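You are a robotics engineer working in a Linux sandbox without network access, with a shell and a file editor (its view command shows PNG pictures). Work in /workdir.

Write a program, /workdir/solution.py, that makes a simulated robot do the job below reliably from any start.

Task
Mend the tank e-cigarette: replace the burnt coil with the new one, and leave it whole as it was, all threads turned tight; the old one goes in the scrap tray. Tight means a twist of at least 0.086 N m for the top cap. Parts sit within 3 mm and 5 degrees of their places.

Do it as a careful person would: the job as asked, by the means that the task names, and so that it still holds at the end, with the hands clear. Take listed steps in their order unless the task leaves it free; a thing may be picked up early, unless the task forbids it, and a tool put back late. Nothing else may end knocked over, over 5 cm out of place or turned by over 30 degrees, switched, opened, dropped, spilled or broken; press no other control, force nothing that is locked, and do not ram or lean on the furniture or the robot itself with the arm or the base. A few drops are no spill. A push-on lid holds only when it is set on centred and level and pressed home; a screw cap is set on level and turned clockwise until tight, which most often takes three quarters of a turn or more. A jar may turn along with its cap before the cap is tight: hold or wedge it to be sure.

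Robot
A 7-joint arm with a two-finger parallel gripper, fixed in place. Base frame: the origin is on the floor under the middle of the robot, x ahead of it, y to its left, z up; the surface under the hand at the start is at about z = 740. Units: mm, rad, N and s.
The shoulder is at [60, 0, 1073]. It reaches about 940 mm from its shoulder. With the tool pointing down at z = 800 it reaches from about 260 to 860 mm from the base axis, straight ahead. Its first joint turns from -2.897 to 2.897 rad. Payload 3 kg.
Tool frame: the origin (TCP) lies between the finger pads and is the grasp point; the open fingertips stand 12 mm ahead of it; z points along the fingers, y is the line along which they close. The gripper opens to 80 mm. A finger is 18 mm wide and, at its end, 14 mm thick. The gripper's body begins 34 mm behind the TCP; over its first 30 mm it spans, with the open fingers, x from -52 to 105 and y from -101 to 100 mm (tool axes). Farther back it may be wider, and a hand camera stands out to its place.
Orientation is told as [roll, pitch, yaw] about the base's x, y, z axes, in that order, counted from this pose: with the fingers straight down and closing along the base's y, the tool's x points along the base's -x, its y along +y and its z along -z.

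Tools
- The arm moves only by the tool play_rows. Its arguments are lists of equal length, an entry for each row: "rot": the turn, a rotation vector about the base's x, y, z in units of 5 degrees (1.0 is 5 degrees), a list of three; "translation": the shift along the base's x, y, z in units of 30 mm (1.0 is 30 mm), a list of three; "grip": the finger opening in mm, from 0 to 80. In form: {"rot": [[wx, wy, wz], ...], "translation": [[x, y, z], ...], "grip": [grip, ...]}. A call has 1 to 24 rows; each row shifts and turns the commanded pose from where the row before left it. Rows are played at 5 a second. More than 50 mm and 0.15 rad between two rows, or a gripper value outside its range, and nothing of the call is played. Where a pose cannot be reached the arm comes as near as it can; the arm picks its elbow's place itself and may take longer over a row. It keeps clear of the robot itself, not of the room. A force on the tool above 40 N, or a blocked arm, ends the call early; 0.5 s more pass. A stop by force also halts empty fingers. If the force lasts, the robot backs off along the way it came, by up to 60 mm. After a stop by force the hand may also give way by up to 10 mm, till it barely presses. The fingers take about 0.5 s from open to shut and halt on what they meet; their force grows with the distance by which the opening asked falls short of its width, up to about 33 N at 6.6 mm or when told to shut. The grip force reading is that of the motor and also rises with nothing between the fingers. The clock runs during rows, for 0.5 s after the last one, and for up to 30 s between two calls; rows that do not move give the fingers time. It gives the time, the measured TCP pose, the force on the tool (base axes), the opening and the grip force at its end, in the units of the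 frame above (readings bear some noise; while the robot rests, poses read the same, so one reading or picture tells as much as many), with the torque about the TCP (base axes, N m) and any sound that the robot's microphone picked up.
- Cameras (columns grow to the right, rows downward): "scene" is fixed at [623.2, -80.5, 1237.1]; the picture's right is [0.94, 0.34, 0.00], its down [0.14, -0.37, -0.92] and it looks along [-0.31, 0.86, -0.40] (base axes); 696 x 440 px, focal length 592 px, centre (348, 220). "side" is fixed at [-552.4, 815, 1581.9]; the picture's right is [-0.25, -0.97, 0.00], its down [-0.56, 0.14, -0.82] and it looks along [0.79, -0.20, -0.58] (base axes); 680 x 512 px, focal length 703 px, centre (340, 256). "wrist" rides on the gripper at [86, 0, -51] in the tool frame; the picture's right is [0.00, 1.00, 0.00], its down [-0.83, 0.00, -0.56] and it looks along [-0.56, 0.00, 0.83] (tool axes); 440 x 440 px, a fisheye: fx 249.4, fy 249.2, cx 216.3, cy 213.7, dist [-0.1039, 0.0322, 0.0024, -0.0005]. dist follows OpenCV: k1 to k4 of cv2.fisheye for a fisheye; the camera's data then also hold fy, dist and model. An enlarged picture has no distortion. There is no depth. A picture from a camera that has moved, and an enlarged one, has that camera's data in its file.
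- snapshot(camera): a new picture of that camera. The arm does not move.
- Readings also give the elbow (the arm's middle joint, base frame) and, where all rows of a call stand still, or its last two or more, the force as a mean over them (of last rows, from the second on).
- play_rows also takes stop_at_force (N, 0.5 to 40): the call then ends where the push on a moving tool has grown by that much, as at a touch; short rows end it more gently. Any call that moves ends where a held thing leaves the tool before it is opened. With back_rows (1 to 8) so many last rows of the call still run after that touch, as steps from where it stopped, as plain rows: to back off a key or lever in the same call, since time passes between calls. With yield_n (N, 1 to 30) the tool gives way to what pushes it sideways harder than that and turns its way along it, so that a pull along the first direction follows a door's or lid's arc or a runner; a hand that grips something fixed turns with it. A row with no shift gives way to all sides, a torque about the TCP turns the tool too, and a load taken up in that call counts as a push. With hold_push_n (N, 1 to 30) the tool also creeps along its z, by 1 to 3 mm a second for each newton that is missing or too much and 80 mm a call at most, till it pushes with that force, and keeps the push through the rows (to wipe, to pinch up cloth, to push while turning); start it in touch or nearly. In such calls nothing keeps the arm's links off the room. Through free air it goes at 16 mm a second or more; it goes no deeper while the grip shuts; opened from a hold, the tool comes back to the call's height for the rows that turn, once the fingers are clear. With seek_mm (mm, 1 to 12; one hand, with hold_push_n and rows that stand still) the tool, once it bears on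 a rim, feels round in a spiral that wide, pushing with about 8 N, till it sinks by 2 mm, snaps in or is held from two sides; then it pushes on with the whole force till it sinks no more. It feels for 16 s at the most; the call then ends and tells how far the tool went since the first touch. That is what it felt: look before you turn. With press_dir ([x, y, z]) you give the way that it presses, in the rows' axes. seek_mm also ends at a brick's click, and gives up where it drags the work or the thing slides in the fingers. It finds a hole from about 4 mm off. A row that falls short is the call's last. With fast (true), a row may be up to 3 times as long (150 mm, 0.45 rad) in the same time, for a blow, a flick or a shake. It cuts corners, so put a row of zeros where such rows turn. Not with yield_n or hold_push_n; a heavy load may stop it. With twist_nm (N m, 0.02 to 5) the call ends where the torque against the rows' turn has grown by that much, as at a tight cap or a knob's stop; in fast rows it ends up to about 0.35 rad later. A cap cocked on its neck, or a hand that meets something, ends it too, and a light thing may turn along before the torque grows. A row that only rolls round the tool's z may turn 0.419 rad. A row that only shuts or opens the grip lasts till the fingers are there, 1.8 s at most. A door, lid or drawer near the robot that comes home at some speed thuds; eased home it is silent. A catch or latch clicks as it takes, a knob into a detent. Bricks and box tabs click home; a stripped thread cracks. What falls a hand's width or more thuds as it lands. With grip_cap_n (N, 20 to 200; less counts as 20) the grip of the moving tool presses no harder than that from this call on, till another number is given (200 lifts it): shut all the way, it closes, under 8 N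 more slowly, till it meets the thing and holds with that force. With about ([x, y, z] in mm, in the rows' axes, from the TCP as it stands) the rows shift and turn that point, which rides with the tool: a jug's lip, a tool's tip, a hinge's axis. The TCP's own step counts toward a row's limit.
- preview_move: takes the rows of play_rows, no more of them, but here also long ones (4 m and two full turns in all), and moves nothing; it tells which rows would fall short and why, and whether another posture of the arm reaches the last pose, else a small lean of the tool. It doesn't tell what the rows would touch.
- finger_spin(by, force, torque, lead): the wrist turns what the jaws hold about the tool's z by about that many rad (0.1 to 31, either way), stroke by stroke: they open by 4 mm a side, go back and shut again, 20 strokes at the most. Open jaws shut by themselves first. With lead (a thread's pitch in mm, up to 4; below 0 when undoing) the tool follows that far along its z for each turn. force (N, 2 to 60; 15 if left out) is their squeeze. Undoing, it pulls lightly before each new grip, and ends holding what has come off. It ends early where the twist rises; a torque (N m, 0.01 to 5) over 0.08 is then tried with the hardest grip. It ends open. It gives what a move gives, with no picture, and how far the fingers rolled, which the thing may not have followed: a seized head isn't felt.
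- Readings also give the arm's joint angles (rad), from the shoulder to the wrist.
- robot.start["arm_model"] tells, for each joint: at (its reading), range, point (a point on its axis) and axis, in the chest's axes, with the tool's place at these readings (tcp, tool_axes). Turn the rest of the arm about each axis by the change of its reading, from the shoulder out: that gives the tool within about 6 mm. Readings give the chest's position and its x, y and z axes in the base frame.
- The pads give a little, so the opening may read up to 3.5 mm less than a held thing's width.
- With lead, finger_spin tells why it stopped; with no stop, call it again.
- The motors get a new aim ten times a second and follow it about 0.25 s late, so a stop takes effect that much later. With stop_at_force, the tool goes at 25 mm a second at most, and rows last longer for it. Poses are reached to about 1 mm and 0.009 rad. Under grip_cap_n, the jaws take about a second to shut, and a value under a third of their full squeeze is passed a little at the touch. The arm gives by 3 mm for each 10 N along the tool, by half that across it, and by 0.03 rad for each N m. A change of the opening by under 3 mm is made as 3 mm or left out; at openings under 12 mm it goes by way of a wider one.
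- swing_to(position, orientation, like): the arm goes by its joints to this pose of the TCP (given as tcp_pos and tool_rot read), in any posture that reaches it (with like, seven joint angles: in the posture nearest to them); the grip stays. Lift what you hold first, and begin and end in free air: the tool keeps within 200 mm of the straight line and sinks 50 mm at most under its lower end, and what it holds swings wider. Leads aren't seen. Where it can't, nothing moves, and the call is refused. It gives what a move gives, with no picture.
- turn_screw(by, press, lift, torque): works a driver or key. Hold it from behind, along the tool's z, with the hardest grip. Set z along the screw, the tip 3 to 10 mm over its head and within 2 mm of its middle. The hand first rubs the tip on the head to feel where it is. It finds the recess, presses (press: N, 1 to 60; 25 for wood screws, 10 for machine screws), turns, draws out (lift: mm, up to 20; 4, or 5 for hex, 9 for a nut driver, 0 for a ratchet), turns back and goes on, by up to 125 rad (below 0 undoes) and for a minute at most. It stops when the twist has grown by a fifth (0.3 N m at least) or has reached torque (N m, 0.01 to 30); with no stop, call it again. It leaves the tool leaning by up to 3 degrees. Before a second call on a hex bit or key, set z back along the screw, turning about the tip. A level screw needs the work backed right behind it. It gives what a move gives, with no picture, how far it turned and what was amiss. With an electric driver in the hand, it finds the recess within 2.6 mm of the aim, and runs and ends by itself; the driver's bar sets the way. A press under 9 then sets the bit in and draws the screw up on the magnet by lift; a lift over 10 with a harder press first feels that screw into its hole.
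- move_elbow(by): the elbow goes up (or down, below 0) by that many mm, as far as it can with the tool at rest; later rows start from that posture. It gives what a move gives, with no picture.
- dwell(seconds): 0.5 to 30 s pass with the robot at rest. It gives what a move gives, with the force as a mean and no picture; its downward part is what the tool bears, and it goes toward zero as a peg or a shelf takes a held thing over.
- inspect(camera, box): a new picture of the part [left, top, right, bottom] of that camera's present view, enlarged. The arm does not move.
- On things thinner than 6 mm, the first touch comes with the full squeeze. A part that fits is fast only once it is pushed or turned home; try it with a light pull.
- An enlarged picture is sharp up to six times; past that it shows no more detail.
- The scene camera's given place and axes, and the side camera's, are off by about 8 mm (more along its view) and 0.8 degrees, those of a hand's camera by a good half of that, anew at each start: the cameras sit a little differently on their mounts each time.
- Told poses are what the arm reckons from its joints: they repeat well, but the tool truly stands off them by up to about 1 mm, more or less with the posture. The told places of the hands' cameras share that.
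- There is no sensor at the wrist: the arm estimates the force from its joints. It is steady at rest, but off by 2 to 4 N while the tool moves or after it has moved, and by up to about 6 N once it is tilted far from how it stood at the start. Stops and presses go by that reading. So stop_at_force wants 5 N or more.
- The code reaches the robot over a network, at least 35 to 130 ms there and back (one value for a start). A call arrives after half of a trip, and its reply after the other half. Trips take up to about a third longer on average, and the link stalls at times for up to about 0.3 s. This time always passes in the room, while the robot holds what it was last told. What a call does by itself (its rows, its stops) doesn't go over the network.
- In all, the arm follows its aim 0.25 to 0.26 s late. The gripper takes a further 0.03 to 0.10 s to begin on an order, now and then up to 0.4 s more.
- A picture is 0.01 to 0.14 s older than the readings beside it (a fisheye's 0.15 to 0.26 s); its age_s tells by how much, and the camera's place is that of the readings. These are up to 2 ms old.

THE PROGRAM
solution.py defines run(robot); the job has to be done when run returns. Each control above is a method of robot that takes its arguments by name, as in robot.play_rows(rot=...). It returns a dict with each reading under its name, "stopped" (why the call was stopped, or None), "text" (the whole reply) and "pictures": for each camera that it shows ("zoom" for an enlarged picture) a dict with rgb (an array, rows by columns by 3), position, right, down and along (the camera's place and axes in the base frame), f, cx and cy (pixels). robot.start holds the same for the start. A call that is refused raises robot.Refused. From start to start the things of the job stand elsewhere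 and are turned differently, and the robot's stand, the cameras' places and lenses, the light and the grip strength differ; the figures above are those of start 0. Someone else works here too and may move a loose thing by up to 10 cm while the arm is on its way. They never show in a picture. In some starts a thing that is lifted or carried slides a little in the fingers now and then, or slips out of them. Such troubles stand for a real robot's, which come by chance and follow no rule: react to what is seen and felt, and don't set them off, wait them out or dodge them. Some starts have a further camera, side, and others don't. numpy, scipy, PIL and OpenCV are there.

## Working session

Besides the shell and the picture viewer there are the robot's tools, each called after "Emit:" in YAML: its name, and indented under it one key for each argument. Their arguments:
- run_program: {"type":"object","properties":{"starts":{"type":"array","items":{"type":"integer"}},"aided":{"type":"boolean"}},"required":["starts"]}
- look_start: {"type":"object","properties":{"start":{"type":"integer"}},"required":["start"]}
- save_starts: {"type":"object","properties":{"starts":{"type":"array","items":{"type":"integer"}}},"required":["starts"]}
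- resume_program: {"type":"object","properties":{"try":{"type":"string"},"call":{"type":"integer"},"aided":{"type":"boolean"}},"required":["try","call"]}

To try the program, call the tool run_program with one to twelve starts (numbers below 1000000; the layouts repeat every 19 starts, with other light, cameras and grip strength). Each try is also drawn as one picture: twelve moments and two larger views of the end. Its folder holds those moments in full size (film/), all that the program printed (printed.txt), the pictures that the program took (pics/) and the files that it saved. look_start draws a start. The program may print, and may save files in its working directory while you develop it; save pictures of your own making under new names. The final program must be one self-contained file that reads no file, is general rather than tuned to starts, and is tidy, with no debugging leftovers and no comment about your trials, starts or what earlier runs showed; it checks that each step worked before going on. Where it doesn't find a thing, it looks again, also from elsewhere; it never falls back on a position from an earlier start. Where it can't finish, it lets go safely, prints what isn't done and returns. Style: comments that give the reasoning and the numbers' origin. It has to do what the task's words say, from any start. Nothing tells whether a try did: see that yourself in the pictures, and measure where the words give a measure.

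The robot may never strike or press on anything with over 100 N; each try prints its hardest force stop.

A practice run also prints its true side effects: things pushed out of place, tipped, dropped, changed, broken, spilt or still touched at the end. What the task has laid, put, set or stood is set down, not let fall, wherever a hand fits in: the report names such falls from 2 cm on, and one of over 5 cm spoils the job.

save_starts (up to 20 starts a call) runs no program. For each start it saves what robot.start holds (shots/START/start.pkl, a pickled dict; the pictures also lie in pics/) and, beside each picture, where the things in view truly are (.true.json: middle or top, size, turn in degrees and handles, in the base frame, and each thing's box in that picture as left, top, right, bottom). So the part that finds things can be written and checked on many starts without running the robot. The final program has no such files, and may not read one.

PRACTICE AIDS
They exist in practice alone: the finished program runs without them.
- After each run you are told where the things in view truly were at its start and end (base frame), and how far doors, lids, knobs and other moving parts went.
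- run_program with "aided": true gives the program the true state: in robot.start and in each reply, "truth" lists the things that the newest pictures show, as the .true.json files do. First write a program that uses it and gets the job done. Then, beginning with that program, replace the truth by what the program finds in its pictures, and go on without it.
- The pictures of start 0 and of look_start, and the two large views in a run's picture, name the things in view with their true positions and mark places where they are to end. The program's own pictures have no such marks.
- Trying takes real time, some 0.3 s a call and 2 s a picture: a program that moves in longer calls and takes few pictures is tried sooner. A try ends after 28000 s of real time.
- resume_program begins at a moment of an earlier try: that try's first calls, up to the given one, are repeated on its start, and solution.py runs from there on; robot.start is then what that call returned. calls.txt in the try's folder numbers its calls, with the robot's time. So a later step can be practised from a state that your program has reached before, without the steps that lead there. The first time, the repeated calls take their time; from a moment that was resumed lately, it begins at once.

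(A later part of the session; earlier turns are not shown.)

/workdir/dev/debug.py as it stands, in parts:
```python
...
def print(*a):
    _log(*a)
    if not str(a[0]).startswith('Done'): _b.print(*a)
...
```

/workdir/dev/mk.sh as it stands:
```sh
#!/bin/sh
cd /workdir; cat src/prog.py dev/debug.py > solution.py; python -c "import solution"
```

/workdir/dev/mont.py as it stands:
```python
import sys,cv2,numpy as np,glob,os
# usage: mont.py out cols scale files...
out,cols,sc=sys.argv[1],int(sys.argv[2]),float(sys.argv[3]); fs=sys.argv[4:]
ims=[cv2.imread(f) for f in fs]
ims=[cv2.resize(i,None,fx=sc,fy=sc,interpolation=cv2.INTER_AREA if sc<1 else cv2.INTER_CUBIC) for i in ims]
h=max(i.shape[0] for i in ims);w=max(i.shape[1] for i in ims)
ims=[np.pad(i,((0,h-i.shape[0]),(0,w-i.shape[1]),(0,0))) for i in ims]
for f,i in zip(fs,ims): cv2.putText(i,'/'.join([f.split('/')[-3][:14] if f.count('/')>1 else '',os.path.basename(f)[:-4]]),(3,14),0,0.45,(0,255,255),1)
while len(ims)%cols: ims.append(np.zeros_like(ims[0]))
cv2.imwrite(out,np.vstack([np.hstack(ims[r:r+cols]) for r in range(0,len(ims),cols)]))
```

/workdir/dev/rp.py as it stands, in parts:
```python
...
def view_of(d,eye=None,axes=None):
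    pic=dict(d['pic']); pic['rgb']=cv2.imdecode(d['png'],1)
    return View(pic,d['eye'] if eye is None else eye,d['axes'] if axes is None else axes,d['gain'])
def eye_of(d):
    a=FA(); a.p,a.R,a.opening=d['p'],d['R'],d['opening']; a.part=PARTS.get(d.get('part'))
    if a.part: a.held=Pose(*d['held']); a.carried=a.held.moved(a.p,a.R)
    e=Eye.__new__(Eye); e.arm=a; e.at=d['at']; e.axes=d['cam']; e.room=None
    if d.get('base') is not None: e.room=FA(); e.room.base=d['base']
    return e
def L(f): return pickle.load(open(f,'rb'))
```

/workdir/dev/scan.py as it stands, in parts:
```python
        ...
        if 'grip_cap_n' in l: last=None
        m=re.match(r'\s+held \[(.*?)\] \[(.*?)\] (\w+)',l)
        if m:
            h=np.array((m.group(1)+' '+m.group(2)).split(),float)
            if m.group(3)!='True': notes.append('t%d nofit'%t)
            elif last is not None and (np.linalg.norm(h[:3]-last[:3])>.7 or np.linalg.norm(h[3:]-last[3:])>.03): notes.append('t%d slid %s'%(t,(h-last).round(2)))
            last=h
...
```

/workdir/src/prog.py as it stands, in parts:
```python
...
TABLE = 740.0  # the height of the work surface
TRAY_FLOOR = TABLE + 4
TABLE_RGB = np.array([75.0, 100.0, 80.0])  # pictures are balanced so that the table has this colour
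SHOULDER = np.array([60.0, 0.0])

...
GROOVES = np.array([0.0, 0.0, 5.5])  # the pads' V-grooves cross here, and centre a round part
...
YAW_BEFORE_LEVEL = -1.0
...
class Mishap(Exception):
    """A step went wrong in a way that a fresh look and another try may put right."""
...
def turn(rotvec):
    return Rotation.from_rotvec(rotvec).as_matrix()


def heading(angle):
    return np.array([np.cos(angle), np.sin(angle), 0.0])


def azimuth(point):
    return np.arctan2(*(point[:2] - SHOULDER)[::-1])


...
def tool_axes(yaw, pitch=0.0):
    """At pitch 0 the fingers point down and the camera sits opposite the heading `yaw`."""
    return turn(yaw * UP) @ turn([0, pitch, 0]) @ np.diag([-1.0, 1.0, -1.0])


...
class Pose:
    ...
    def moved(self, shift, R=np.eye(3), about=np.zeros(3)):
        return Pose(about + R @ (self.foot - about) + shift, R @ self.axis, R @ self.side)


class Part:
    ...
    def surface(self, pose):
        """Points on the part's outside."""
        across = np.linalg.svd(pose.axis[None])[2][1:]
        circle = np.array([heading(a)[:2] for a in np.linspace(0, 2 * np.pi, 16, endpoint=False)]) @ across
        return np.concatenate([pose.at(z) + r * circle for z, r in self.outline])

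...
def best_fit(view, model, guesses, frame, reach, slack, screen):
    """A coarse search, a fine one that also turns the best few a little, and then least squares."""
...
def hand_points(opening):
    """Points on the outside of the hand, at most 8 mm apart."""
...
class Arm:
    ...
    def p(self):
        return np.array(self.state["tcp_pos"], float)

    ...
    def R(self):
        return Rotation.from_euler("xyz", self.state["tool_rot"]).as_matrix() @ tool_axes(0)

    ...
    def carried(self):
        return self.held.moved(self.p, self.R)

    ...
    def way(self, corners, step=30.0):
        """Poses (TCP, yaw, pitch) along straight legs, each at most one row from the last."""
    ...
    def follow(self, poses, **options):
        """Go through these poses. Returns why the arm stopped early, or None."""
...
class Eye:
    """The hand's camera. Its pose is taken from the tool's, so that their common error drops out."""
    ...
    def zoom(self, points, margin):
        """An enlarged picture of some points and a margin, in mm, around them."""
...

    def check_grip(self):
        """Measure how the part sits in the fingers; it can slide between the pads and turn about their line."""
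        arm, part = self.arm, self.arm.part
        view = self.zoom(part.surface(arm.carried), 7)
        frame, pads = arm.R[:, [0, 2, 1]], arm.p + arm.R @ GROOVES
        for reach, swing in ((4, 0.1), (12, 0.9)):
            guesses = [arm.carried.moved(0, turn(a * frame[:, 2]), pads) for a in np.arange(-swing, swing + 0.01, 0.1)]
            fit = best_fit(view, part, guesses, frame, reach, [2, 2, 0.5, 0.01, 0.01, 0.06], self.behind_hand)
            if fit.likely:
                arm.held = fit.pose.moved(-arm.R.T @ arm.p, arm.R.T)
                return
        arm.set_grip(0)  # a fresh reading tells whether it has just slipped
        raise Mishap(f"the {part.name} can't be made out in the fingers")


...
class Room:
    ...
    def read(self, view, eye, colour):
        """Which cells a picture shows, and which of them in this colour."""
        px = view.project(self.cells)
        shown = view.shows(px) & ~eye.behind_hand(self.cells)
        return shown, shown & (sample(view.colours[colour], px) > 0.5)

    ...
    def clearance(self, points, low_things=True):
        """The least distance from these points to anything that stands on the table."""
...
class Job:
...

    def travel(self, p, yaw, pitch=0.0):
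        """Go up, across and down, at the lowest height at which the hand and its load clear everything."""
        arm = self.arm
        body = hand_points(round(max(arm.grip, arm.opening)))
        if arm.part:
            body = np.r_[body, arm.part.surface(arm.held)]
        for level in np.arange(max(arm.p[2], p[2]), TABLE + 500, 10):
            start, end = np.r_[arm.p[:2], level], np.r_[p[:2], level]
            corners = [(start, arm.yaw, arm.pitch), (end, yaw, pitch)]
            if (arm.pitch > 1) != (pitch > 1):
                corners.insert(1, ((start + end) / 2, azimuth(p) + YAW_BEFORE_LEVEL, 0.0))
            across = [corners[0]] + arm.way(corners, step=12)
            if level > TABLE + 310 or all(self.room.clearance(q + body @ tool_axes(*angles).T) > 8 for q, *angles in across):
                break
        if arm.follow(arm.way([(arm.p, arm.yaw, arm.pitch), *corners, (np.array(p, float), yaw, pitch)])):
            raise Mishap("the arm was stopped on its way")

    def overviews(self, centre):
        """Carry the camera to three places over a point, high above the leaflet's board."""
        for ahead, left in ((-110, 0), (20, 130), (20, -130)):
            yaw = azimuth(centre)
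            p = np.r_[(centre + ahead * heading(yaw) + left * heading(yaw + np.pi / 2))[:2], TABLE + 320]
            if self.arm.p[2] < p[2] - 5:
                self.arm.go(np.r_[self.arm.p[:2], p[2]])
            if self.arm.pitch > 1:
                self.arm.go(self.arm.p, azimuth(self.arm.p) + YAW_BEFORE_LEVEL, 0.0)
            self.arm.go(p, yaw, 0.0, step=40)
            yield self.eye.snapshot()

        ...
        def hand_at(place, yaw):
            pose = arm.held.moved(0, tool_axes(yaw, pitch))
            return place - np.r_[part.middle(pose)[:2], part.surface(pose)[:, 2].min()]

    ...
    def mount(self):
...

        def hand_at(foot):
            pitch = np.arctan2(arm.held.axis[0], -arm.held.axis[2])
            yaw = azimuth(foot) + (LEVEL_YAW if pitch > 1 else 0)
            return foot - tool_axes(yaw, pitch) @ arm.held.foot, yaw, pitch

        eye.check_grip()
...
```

```bash
cd /workdir; grep -n "out of reach" runs/03[5-9]*/log.txt | cut -c1-250; echo; awk 'NR>=178 && NR<=250' runs/039_start511/log.txt | cut -c1-190
```

```text
runs/037_start527/log.txt:12: 16 t=20 play_r n=17  p=[372.1, 715.3, 1058.7] q7=0.09 o=60.0 F=[1.1, 1.9, -0.2] out of reach, approached as far as the arm can: row 9 (row 9: the arm is stretched; short by 10.0 mm and 0.0 rad)
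runs/037_start527/log.txt:100: 95 t=187 play_r n=10  p=[367.2, 745.7, 890.1] q7=0.04 o=59.9 F=[1.2, 0.4, 0.8] out of reach, approached as far as the arm can: row 8 (row 8: the arm is stretched; short by 6.0 mm and 0.0 rad)
runs/039_start503/log.txt:8:  9 t=9 play_r n=6  p=[481.4, 657.7, 1059.8] q7=0.18 o=43.9 F=[1.8, -1.3, 0.0] out of reach, approached as far as the arm can: row 5 (row 5: the arm is stretched; short by 10.0 mm and 0.0 rad)
runs/039_start503/log.txt:9: 11 t=11 play_r n=8  p=[645.8, 516.5, 1058.9] q7=-0.12 o=43.9 F=[-0.3, -1.7, 0.9] out of reach, approached as far as the arm can: row 7 (row 7: the arm is stretched; short by 37.0 mm and 0.0 rad)
runs/039_start508/log.txt:12: 16 t=19 play_r n=17  p=[374.5, 714.7, 1059.4] q7=0.03 o=60.1 F=[0.5, 1.2, 0.9] out of reach, approached as far as the arm can: row 9 (row 9: the arm is stretched; short by 9.0 mm and 0.0 rad)
runs/039_start508/log.txt:101: 96 t=192 play_r n=10  p=[368.6, 745.4, 889.9] q7=0.04 o=59.9 F=[0.1, 2.4, 0.9] out of reach, approached as far as the arm can: row 8 (row 8: the arm is stretched; short by 3.0 mm and 0.0 rad)
runs/039_start511/log.txt:194:189 t=323 play_r n=17  p=[408.1, 698.7, 1058.8] q7=0.04 o=60.1 F=[1.9, 2.1, -0.3] out of reach, approached as far as the arm can: row 8 (row 8: the arm is stretched; short by 12.0 mm and 0.0 rad)
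runs/039_start511/log.txt:196:194 t=328 play_r n=14  p=[418.2, 714.6, 1058.7] q7=-0.05 o=45.9 F=[0.2, 1.5, 0.3] out of reach, approached as far as the arm can: row 3 (row 3: the arm is stretched; short by 24.0 mm and 0.122 rad)
runs/039_start511/log.txt:198:196 t=330 play_r n=3  p=[423.3, 722.5, 1058.6] q7=-0.10 o=45.9 F=[0.0, 0.7, -1.1] out of reach, approached as far as the arm can: row 1 (row 1: the arm is stretched; short by 13.0 mm and 0.052 rad)
runs/039_start511/log.txt:202:200 t=345 play_r n=2  p=[441.7, 749.8, 759.3] q7=-0.29 o=45.9 F=[0.1, 1.3, -1.0] out of reach, approached as far as the arm can: row 1 (row 1: the arm is stretched; short by 3.0 mm and 0.0 rad)
runs/039_start511/log.txt:205:203 t=348 play_r n=2  p=[441.3, 749.8, 758.6] q7=-0.28 o=45.9 F=[1.6, 1.8, -0.4] out of reach, approached as far as the arm can: row 1 (row 1: the arm is stretched; short by 4.0 mm and 0.0 rad)
runs/039_start511/log.txt:223:220 t=372 play_r n=10  p=[441.2, 749.6, 1030.5] q7=-0.27 o=53.1 F=[0.9, 1.6, -1.2] out of reach, approached as far as the arm can: row 9 (row 9: the arm is stretched; short by 30.0 mm and 0.0 rad)
runs/039_start511/log.txt:228:226 t=386 play_r n=17  p=[407.5, 698.2, 1059.5] q7=0.01 o=60.1 F=[1.2, 2.4, 0.4] out of reach, approached as far as the arm can: row 8 (row 8: the arm is stretched; short by 11.0 mm and 0.0 rad)
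runs/039_start511/log.txt:230:231 t=391 play_r n=14  p=[428.4, 729.9, 1059.1] q7=-0.17 o=39.9 F=[0.2, 1.5, 0.2] out of reach, approached as far as the arm can: row 4 (row 4: the arm is stretched; short by 23.0 mm and 0.122 rad)
runs/039_start511/log.txt:232:233 t=393 play_r n=2  p=[430.6, 732.6, 1058.4] q7=-0.18 o=39.9 F=[0.1, 1.8, 0.2] out of reach, approached as far as the arm can: row 1 (row 1: the arm is stretched; short by 22.0 mm and 0.087 rad)

      held [-0.06  0.12 33.2 ] [ 0.007 -0.003 -1.   ]
174 t=298 play_r n=12  p=[308.8, 654.1, 922.4] q7=0.46 o=0.0 F=[-0.2, 1.0, 0.1] heard: thud stopped in row 8: the held thing left the tool; the commanded pose is now the measured one
While trying to put the top cap on: the top cap slipped.
175 t=300 play_r n=3  p=[308.7, 654.2, 922.2] q7=0.46 o=13.9 F=[0.0, 1.1, 0.2] 
176 t=301 play_r n=3  p=[308.3, 654.1, 968.0] q7=0.45 o=13.9 F=[-0.9, 1.3, -0.6] 
177 t=303 play_r n=7  p=[353.0, 636.6, 917.7] q7=0.09 o=43.9 F=[0.6, 0.9, 0.3] 
   fit053 top cap    n=4 reach=5 foot [346.77 628.6  839.4 ] axis [ 0.005 -0.001  1.   ] edges 0.18 colour 0.00  (6.0 px/mm, 0.5s)
   fit054 bare top cap n=4 reach=5 foot [351.   629.83 837.99] axis [ 0.002 -0.006  1.   ] edges 0.22 colour 1.00  (7.0 px/mm, 0.4s)
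180 t=306 play_r n=8  p=[353.2, 636.9, 918.0] q7=-0.46 o=43.9 F=[1.3, 0.4, -1.4] 
   fit055 top cap    n=4 reach=5 foot [352.71 629.13 838.96] axis [ 0.005 -0.009  1.   ] edges 0.17 colour 0.02  (5.9 px/mm, 0.5s)
   fit056 bare top cap n=4 reach=5 foot [355.84 629.36 839.55] axis [0.003 0.005 1.   ] edges 0.24 colour 1.00  (7.1 px/mm, 0.4s)
183 t=309 play_r n=6  p=[353.5, 636.1, 1060.6] q7=-0.49 o=43.9 F=[-0.3, 1.8, -0.6] 
184 t=311 play_r n=6  p=[307.3, 537.2, 1060.3] q7=0.04 o=43.9 F=[0.7, 3.1, -0.6] 
   fit057 top cap    n=74 reach=24 foot [206.08 738.15 752.8 ] axis [-0.166  0.966  0.2  ] edges 0.36 colour 1.00  (2.8 px/mm, 3.2s)
   fit058 bare top cap n=74 reach=24 foot [206.77 753.01 757.06] axis [-0.948 -0.318 -0.006] edges 0.19 colour 0.94  (2.8 px/mm, 2.1s)
   fit059 top cap    n=74 reach=24 foot [443.54 782.95 753.71] axis [ 0.052 -0.999 -0.011] edges 0.74 colour 0.75  (2.7 px/mm, 3.1s)
189 t=323 play_r n=17  p=[408.1, 698.7, 1058.8] q7=0.04 o=60.1 F=[1.9, 2.1, -0.3] out of reach, approached as far as the arm can: row 8 (row 8: the arm is stretched; short by 12.0 mm and 0.0
   fit060 top cap    n=74 reach=14 foot [441.24 782.73 753.51] axis [ 0.06  -0.998 -0.009] edges 0.77 colour 0.67  (3.5 px/mm, 3.2s)
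194 t=328 play_r n=14  p=[418.2, 714.6, 1058.7] q7=-0.05 o=45.9 F=[0.2, 1.5, 0.3] out of reach, approached as far as the arm can: row 3 (row 3: the arm is stretched; short by 24.0 mm and 0.1
   fit061 top cap    n=5 reach=10 foot [440.87 781.78 753.2 ] axis [ 0.059 -0.998 -0.01 ] edges 0.75 colour 0.67  (3.4 px/mm, 0.7s)
196 t=330 play_r n=3  p=[423.3, 722.5, 1058.6] q7=-0.10 o=45.9 F=[0.0, 0.7, -1.1] out of reach, approached as far as the arm can: row 1 (row 1: the arm is stretched; short by 13.0 mm and 0.0
197 t=342 play_r n=24 {'stop_at_force': 9} p=[423.3, 722.8, 758.1] q7=-0.10 o=45.9 F=[0.4, 0.0, -0.1] 
   fit062 top cap    n=5 reach=4 foot [440.4  780.73 753.59] axis [ 0.057 -0.998 -0.006] edges 0.82 colour 0.54  (5.3 px/mm, 0.5s)
199 t=344 play_r n=3  p=[441.7, 749.8, 759.4] q7=-0.29 o=45.9 F=[0.0, 1.3, -0.9] 
200 t=345 play_r n=2  p=[441.7, 749.8, 759.3] q7=-0.29 o=45.9 F=[0.1, 1.3, -1.0] out of reach, approached as far as the arm can: row 1 (row 1: the arm is stretched; short by 3.0 mm and 0.0 r
201 t=346 play_r n=2  p=[441.0, 750.7, 758.5] q7=-0.28 o=45.9 F=[-0.4, 0.1, -0.1] 
202 t=347 play_r n=2  p=[441.3, 749.9, 758.6] q7=-0.28 o=45.9 F=[1.4, 1.8, -0.4] 
203 t=348 play_r n=2  p=[441.3, 749.8, 758.6] q7=-0.28 o=45.9 F=[1.6, 1.8, -0.4] out of reach, approached as far as the arm can: row 1 (row 1: the arm is stretched; short by 4.0 mm and 0.0 r
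204 t=349 play_r n=2  p=[440.7, 750.7, 759.6] q7=-0.28 o=45.9 F=[1.6, 1.3, -0.1] 
205 t=352 play_r n=3 {'grip_cap_n': 33} p=[440.7, 750.6, 759.3] q7=-0.28 o=26.7 F=[1.2, 1.3, 0.3] 
206 t=352 play_r n=2  p=[441.8, 751.6, 771.5] q7=-0.30 o=26.7 F=[-0.2, 1.5, -0.8] 
   fit063 top cap    n=3 reach=4 foot [448.62 784.9  763.8 ] axis [-0.202 -0.979  0.023] edges 0.22 colour 0.54  (6.8 px/mm, 0.3s)
   fit064 top cap    n=19 reach=12 foot [448.59 784.78 763.87] axis [-0.202 -0.979  0.023] edges 0.20 colour 0.53  (6.8 px/mm, 1.1s)
209 t=356 play_r n=3  p=[441.7, 751.5, 771.1] q7=-0.30 o=26.7 F=[-0.2, 1.5, -0.8] 
While trying to put the top cap on: the top cap can't be made out in the fingers.
   fit065 top cap    n=3 reach=4 foot [448.49 784.7  763.43] axis [-0.201 -0.979  0.024] edges 0.27 colour 0.52  (6.8 px/mm, 0.3s)
   fit066 top cap    n=19 reach=12 foot [448.49 784.7  763.42] axis [-0.201 -0.979  0.024] edges 0.25 colour 0.52  (6.8 px/mm, 0.9s)
212 t=359 play_r n=3  p=[441.7, 751.5, 771.1] q7=-0.30 o=26.7 F=[-0.2, 1.5, -0.8] 
   fit067 top cap    n=3 reach=4 foot [448.46 784.71 763.43] axis [-0.2   -0.979  0.022] edges 0.23 colour 0.52  (6.8 px/mm, 0.4s)
   fit068 top cap    n=19 reach=12 foot [448.56 784.93 763.4 ] axis [-0.202 -0.979  0.022] edges 0.22 colour 0.52  (6.8 px/mm, 1.1s)
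215 t=362 play_r n=3  p=[441.7, 751.5, 771.1] q7=-0.30 o=26.7 F=[-0.2, 1.4, -0.8] 
216 t=365 play_r n=9 {'stop_at_force': 8} p=[441.3, 751.0, 758.8] q7=-0.30 o=25.1 F=[-1.9, 1.0, 5.5] 
217 t=366 play_r n=3  p=[441.3, 750.9, 758.9] q7=-0.30 o=38.9 F=[-0.8, 1.4, -0.3] 
218 t=368 play_r n=3  p=[441.4, 750.9, 758.9] q7=-0.30 o=53.1 F=[-0.8, 1.4, -0.3] 
219 t=369 play_r n=3  p=[441.5, 751.4, 799.1] q7=-0.29 o=53.1 F=[0.1, 1.7, 0.8] 
220 t=372 play_r n=10  p=[441.2, 749.6, 1030.5] q7=-0.27 o=53.1 F=[0.9, 1.6, -1.2] out of reach, approached as far as the arm can: row 9 (row 9: the arm is stretched; short by 30.0 mm and 0.
221 t=374 play_r n=8  p=[306.1, 536.5, 1059.8] q7=0.01 o=53.1 F=[-0.2, 1.4, 0.0] 
   fit069 top cap    n=74 reach=24 foot [205.78 737.29 752.88] axis [-0.168  0.966  0.198] edges 0.31 colour 1.00  (2.8 px/mm, 3.2s)
   fit070 bare top cap n=74 reach=24 foot [180.51 738.99 753.11] axis [ 0.485 -0.854  0.19 ] edges 0.15 colour 0.97  (2.8 px/mm, 2.2s)
   fit071 top cap    n=74 reach=24 foot [449.63 780.3  753.59] axis [-0.224 -0.975 -0.012] edges 0.76 colour 1.00  (2.7 px/mm, 3.3s)
226 t=386 play_r n=17  p=[407.5, 698.2, 1059.5] q7=0.01 o=60.1 F=[1.2, 2.4, 0.4] out of reach, approached as far as the arm can: row 8 (row 8: the arm is stretched; short by 11.0 mm and 0.0 
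   fit072 top cap    n=74 reach=14 foot [447.58 778.17 752.92] axis [-0.223 -0.975 -0.008] edges 0.72 colour 0.75  (3.4 px/mm, 3.2s)
231 t=391 play_r n=14  p=[428.4, 729.9, 1059.1] q7=-0.17 o=39.9 F=[0.2, 1.5, 0.2] out of reach, approached as far as the arm can: row 4 (row 4: the arm is stretched; short by 23.0 mm and 0.1
   fit073 top cap    n=5 reach=10 foot [447.82 779.78 753.47] axis [-0.225 -0.974 -0.011] edges 0.71 colour 0.74  (3.2 px/mm, 0.6s)
233 t=393 play_r n=2  p=[430.6, 732.6, 1058.4] q7=-0.18 o=39.9 F=[0.1, 1.8, 0.2] out of reach, approached as far as the arm can: row 1 (row 1: the arm is stretched; short by 22.0 mm and 0.08
234 t=406 play_r n=24 {'stop_at_force': 9} p=[430.2, 732.6, 759.2] q7=-0.19 o=39.9 F=[0.0, 1.6, -1.2] 
   fit074 top cap    n=5 reach=4 foot [447.3  777.38 753.88] axis [-0.223 -0.975 -0.006] edges 0.80 colour 0.03  (7.2 px/mm, 0.5s)
236 t=407 play_r n=2  p=[441.7, 748.8, 757.2] q7=-0.28 o=39.9 F=[0.5, 1.4, 0.3] 
237 t=408 play_r n=2  p=[440.3, 749.2, 759.9] q7=-0.27 o=39.9 F=[0.4, 1.7, -0.4] 
238 t=410 play_r n=3 {'grip_cap_n': 33} p=[440.3, 749.3, 759.9] q7=-0.27 o=25.1 F=[0.5, 1.7, -0.5] 
239 t=411 play_r n=2  p=[440.1, 748.8, 772.1] q7=-0.27 o=25.1 F=[0.9, 1.4, -1.3] 
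   fit075 top cap    n=3 reach=4 foot [446.71 777.12 765.39] axis [-0.229 -0.973 -0.003] edges 0.77 colour 0.12  (6.9 px/mm, 0.3s)
      held [-26.51  -0.12  13.72] [ 0.969  0.006 -0.246]
242 t=417 play_r n=22  p=[284.8, 488.2, 771.3] q7=0.02 o=25.1 F=[-0.4, 3.2, -1.4] 
   fit076 top cap    n=3 reach=4 foot [296.93 514.6  761.28] axis [-0.418 -0.906  0.062] edges 0.77 colour 0.00  (6.8 px/mm, 0.3s)
      held [-25.65  -0.12  16.93] [ 0.951  0.005 -0.308]
244 t=418 play_r n=2  p=[284.6, 488.0, 771.6] q7=0.04 o=25.1 F=[0.5, 2.3, -1.3] 
245 t=420 play_r n=6 {'stop_at_force': 6} p=[284.6, 488.0, 761.1] q7=0.04 o=25.1 F=[1.4, 2.6, 2.1] 
246 t=422 play_r n=3  p=[284.6, 488.1, 760.2] q7=0.04 o=38.9 F=[0.8, 1.5, -0.4] 
247 t=423 play_r n=3  p=[284.2, 487.6, 799.6] q7=0.03 o=38.9 F=[0.4, 3.0, -0.2] 
248 t=425 play_r n=9  p=[287.0, 491.5, 890.8] q7=0.01 o=60.1 F=[0.0, 2.0, -1.5] 
   fit077 top cap    n=74 reach=14 foot [297.9  515.5  752.97] axis [-0.429 -0.903 -0.008] edges 0.85 colour 0.82  (4.4 px/mm, 2.9s)
252 t=431 play_r n=7  p=[286.2, 490.9, 798.1] q7=0.00 o=39.9 F=[1.1, 2.5, 0.2] 
```

```bash
cd /workdir; cp src/prog.py src/prog_v3.py; python - <<'E'
s=open('src/prog.py').read()
old=s[s.index('    def check_grip(self):'):s.index("            if fit.likely:\n                arm.held")]
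new='''    def check_grip(self):
        """Measure how the part sits in the fingers.

        Mostly it has hardly moved. It can slide between the pads and turn about their line, though, and
        one that was taken askew may stay so.
        """
        arm, part = self.arm, self.arm.part
        view = self.zoom(part.surface(arm.carried), 7)
        frame, pads = arm.R[:, [0, 2, 1]], arm.p + arm.R @ GROOVES
        for reach, swing, about, askew in ((4, 0.1, [2], 0.01), (12, 0.9, [2], 0.01), (5, 0.3, [0, 1], 0.05)):
            guesses = [arm.carried.moved(0, turn(angle * frame[:, k]), pads)
                       for k in about for angle in np.arange(-swing, swing + 0.01, 0.1)]
            fit = best_fit(view, part, guesses, frame, reach, [2, 2, 0.5, askew, askew, 0.06], self.behind_hand)
'''
s=s.replace(old,new)
old=s[s.index('    def travel(self, p, yaw, pitch=0.0):'):s.index("    def overviews(self")]
new='''    def route(self, p, yaw, pitch, lowest):
        """Corners that lead up, across and down, at the lowest height at which the hand and its load clear all."""
        arm = self.arm
        body = hand_points(round(max(arm.grip, arm.opening)))
        if arm.part:
            body = np.r_[body, arm.part.surface(arm.held)]
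        for level in np.arange(lowest, TABLE + 500, 10):
            start, end = np.r_[arm.p[:2], level], np.r_[p[:2], level]
            corners = [(start, arm.yaw, arm.pitch), (end, yaw, pitch)]
            if (arm.pitch > 1) != (pitch > 1):
                corners.insert(1, ((start + end) / 2, azimuth(p) + YAW_BEFORE_LEVEL, 0.0))
            gaps = (self.room.clearance(q + body @ tool_axes(*angles).T)
                    for q, *angles in [corners[0]] + arm.way(corners, step=12))
            if level > OVERVIEW_HEIGHT - 10 or all(gap > 8 for gap in gaps):
                break
        return [(arm.p, arm.yaw, arm.pitch), *corners, (p, yaw, pitch)]

    def travel(self, p, yaw, pitch=0.0):
        """High up the arm reaches less far; where it falls short there, it goes on as low as it can."""
        arm = self.arm
        for lowest in (max(arm.p[2], p[2]), p[2]):
            if arm.follow(arm.way(self.route(p, yaw, pitch, lowest))):
                raise Mishap("the arm was stopped on its way")
            if np.linalg.norm(arm.p - p) < 10:
                break

'''
s=s.replace(old,new)
s=s.replace("left * heading(yaw + np.pi / 2))[:2], TABLE + 320]","left * heading(yaw + np.pi / 2))[:2], OVERVIEW_HEIGHT]")
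s=s.replace('''TRAY_FLOOR = TABLE + 4
''','''TRAY_FLOOR = TABLE + 4
OVERVIEW_HEIGHT = TABLE + 320  # clear of the tallest thing there, the leaflet's board
''')
s=s.replace('''"""Carry the camera to three places over a point, high above the leaflet's board."""''','''"""Carry the camera to three places high over a point, and take a picture at each."""''')
s=s.replace('''        def hand_at(foot):
            pitch = np.arctan2(arm.held.axis[0], -arm.held.axis[2])
''','''        def hand_at(foot):
            if abs(arm.held.axis[1]) > 0.06:  # the hand doesn't roll, so it can't make up for that
                raise Mishap(f"the {part.name} sits askew in the fingers")
            pitch = np.arctan2(arm.held.axis[0], -arm.held.axis[2])
''')
open('src/prog.py','w').write(s)
E
dev/mk.sh
cat > dev/t15.py <<'E'
import sys; sys.path.insert(0,'dev'); from rp import *
np.set_printoptions(suppress=True,precision=3)
for f in sys.argv[1:]:
    d=L(f); v=view_of(d); e=eye_of(d); e.zoom=lambda *a:v
    e.arm.set_grip=lambda *a:None
    try: Eye.check_grip(e); print(f,e.arm.held.foot,e.arm.held.axis)
    except Mishap as m: print(f,m)
E
cat dev/rp.py; python dev/t15.py runs/039_start508/fit031.pkl runs/039_start511/fit063.pkl runs/039_start511/fit065.pkl; grep -h "held \[" runs/03[79]*/log.txt | sed 's/.*\] \[//; s/\]//' | awk '{y=$2<0?-$2:$2; if(y<0.5) print y}' | sort -n | tail
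```

```text
"""offline replay helpers"""
import sys,pickle,glob,cv2,numpy as np
sys.path.insert(0,'/workdir/src'); import prog; from prog import *
np.set_printoptions(suppress=True,precision=2,linewidth=200)
PARTS={p.name:p for p in (BASE,NEW_COIL,OLD_COIL,GLASS,CAP,BARE_CAP,MOUTHPIECE)}
class FA: pass
def view_of(d,eye=None,axes=None):
    pic=dict(d['pic']); pic['rgb']=cv2.imdecode(d['png'],1)
    return View(pic,d['eye'] if eye is None else eye,d['axes'] if axes is None else axes,d['gain'])
def eye_of(d):
    a=FA(); a.p,a.R,a.opening=d['p'],d['R'],d['opening']; a.part=PARTS.get(d.get('part'))
    if a.part: a.held=Pose(*d['held']); a.carried=a.held.moved(a.p,a.R)
    e=Eye.__new__(Eye); e.arm=a; e.at=d['at']; e.axes=d['cam']; e.room=None
    if d.get('base') is not None: e.room=FA(); e.room.base=d['base']
    return e
def L(f): return pickle.load(open(f,'rb'))
runs/039_start508/fit031.pkl [ -4.146 -10.618   9.886] [0.006 0.998 0.064]
runs/039_start511/fit063.pkl [-26.954   6.772  12.989] [ 0.94  -0.249 -0.234]
runs/039_start511/fit065.pkl [-26.945   6.756  12.999] [ 0.94  -0.249 -0.234]
0.019
0.02
0.02
0.02
0.021
0.021
0.023
0.025
0.027
0.03
```

```bash
cd /workdir; cat > dev/t16.py <<'E'
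import sys; sys.path.insert(0,'dev'); from rp import *
import prog
bf=prog.best_fit
def b(*a):
    f=bf(*a); print('   ',f.pose.foot,f.pose.axis,round(f.edges,2),round(f.colour,2)); return f
prog.best_fit=b
for f in sys.argv[1:]:
    d=L(f); v=view_of(d); e=eye_of(d); e.zoom=lambda *a:v
    e.arm.set_grip=lambda *a:None
    print('held',e.arm.held.foot,e.arm.held.axis)
    try: Eye.check_grip(e); print(f,e.arm.held.foot,e.arm.held.axis)
    except Mishap as m: print(f,m)
E
python dev/t16.py runs/039_start508/fit031.pkl runs/039_start508/fit033.pkl; python dev/mont.py /tmp/m.png 3 1 runs/039_start508/fit031.jpg runs/039_start508/fit032.jpg runs/039_start508/fit033.jpg; sed -n 100,112p runs/039_start508/log.txt | cut -c1-170
```

```text
held [  0.54 -10.45   8.19] [0. 1. 0.]
    [377.34 741.89 759.77] [-0.83  0.56 -0.03] 0.41 0.98
    [380.65 746.28 757.78] [-0.83  0.55 -0.02] 0.35 0.97
    [380.72 746.18 757.95] [-0.82  0.56 -0.06] 0.49 0.98
runs/039_start508/fit031.pkl [ -4.15 -10.62   9.89] [0.01 1.   0.06]
held [  0.54 -10.45   8.19] [0. 1. 0.]
    [377.6  742.54 759.5 ] [-0.83  0.55 -0.04] 0.69 0.99
runs/039_start508/fit033.pkl [  0.02 -10.14   7.2 ] [0.01 1.   0.04]
Done: put the burnt coil in the tray
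 96 t=192 play_r n=10  p=[368.6, 745.4, 889.9] q7=0.04 o=59.9 F=[0.1, 2.4, 0.9] out of reach, approached as far as the arm can: row 8 (row 8: the arm is stretched; short 
   fit028 new coil   n=38 reach=14 foot [376.96 743.14 747.11] axis [-0.823  0.563 -0.071] edges 0.69 colour 1.00  (6.7 px/mm, 1.3s)
109 t=197 play_r n=9  p=[367.3, 747.8, 794.1] q7=0.33 o=35.9 F=[0.5, 1.1, -0.4] 
   fit029 new coil   n=5 reach=10 foot [377.72 742.53 745.95] axis [-0.828  0.558 -0.059] edges 0.82 colour 0.99  (8.9 px/mm, 0.4s)
111 t=199 play_r n=2  p=[368.2, 747.3, 794.5] q7=0.33 o=35.9 F=[-0.1, 1.8, -0.3] 
112 t=201 play_r n=8 {'stop_at_force': 9} p=[368.3, 746.9, 754.8] q7=0.33 o=35.9 F=[0.0, 2.0, -0.2] 
   fit030 new coil   n=5 reach=4 foot [377.73 742.42 747.05] axis [-0.827  0.56  -0.059] edges 0.80 colour 0.97  (10.6 px/mm, 0.4s)
114 t=204 play_r n=3 {'grip_cap_n': 33} p=[368.4, 746.9, 754.5] q7=0.33 o=20.4 F=[0.1, 2.1, -1.1] 
115 t=204 play_r n=2  p=[368.3, 746.7, 766.5] q7=0.33 o=20.4 F=[0.1, 0.8, -0.6] 
   fit031 new coil   n=3 reach=4 foot [377.34 741.88 759.78] axis [-0.829  0.558 -0.026] edges 0.40 colour 0.98  (10.3 px/mm, 0.3s)
   fit032 new coil   n=19 reach=12 foot [380.86 746.56 757.64] axis [-0.832  0.554 -0.019] edges 0.33 colour 0.96  (9.7 px/mm, 0.7s)
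118 t=208 play_r n=3  p=[368.2, 746.7, 766.5] q7=0.33 o=20.4 F=[0.3, 0.9, -0.6] 
```

View /tmp/m.png

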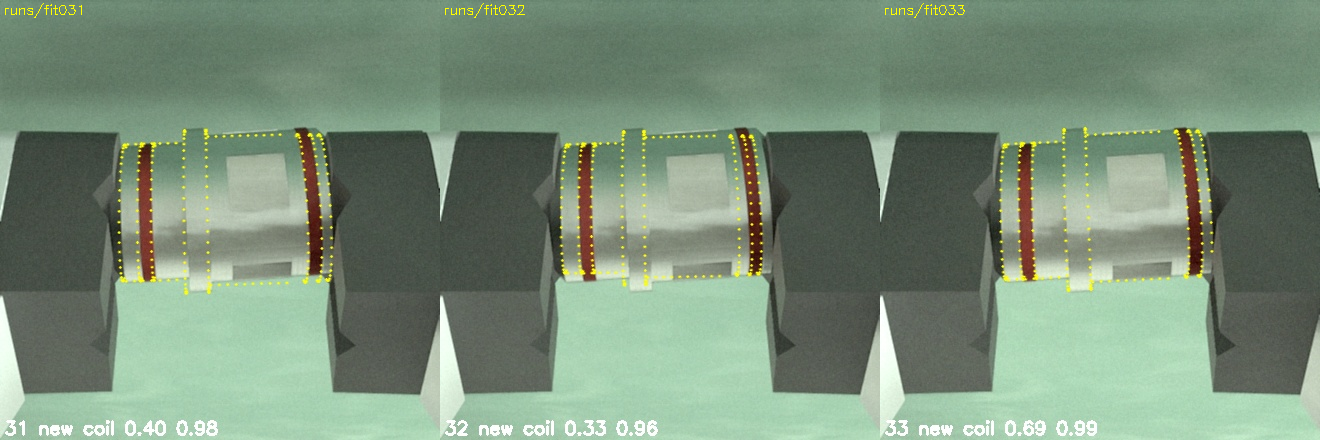

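```bash
cd /workdir; sed -i 's/for reach, swing, about, askew in ((4, 0.1, \[2\], 0.01), (12, 0.9, \[2\], 0.01), (5, 0.3, \[0, 1\], 0.05)):/for reach, swing, about, askew in ((4, 0.1, [2], 0.01), (12, 0.9, [2], 0.01), (2, 0.3, [0, 1], 0.05)):/' src/prog.py; python dev/t16.py runs/039_start508/fit031.pkl runs/039_start511/fit063.pkl runs/039_start511/fit065.pkl
```

```text
held [  0.54 -10.45   8.19] [0. 1. 0.]
    [377.34 741.89 759.77] [-0.83  0.56 -0.03] 0.41 0.98
    [380.65 746.28 757.78] [-0.83  0.55 -0.02] 0.35 0.97
    [380.73 746.12 758.01] [-0.82  0.57 -0.07] 0.49 0.98
runs/039_start508/fit031.pkl [ -4.11 -10.66   9.81] [-0.    1.    0.07]
held [-27.94   0.    13.06] [ 0.97 -0.   -0.24]
    [448.62 784.9  763.8 ] [-0.2  -0.98  0.02] 0.22 0.54
    [448.59 784.78 763.87] [-0.2  -0.98  0.02] 0.2 0.53
    [441.11 781.7  765.61] [ 0.05 -1.   -0.01] 0.72 0.18
runs/039_start511/fit063.pkl [-26.95   6.77  12.99] [ 0.94 -0.25 -0.23]
held [-27.94   0.    13.06] [ 0.97 -0.   -0.24]
    [448.5  784.7  763.43] [-0.2  -0.98  0.02] 0.25 0.53
    [448.5  784.75 763.41] [-0.2  -0.98  0.02] 0.25 0.53
    [441.02 781.59 765.2 ] [ 0.05 -1.   -0.01] 0.73 0.16
runs/039_start511/fit065.pkl [-26.95   6.76  13.  ] [ 0.94 -0.25 -0.23]
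```

```bash
cd /workdir; dev/mk.sh; python - <<'E'
s=open('dev/scan.py').read()
s=s.replace(r"""held \[(.*?)\] \[(.*?)\] (\w+)'""",r"""held \[(.*?)\] \[(.*?)\]'""").replace("""            if m.group(3)!='True': notes.append('t%d nofit'%t)
            elif last""","            if last")
open('dev/scan.py','w').write(s)
E
python dev/scan.py runs/039_start511
```

```text
039_start511 | spin-16.2, t164 pop, t242 snap, t298 thud, t298 the top cap slipped., t323 reach, t328 reach, t330 reach, t345 reach, t348 reach, t356 the top cap can't be made out in the fingers., t372 reach, t386 reach, t391 reach, t393 reach, t417 slid [ 0.86  0.    3.21 -0.02 -0.   -0.06], t448 slid [ 0.11 -0.08  1.7   0.    0.   -0.04], spin16.07 | fin 0.83/0.97 top 0.71/0.00 new 0.65/0.49 gla 0.76/1.00 bas 0.75/0.85 bur 0.81/1.00 mou 0.82/0.95
```

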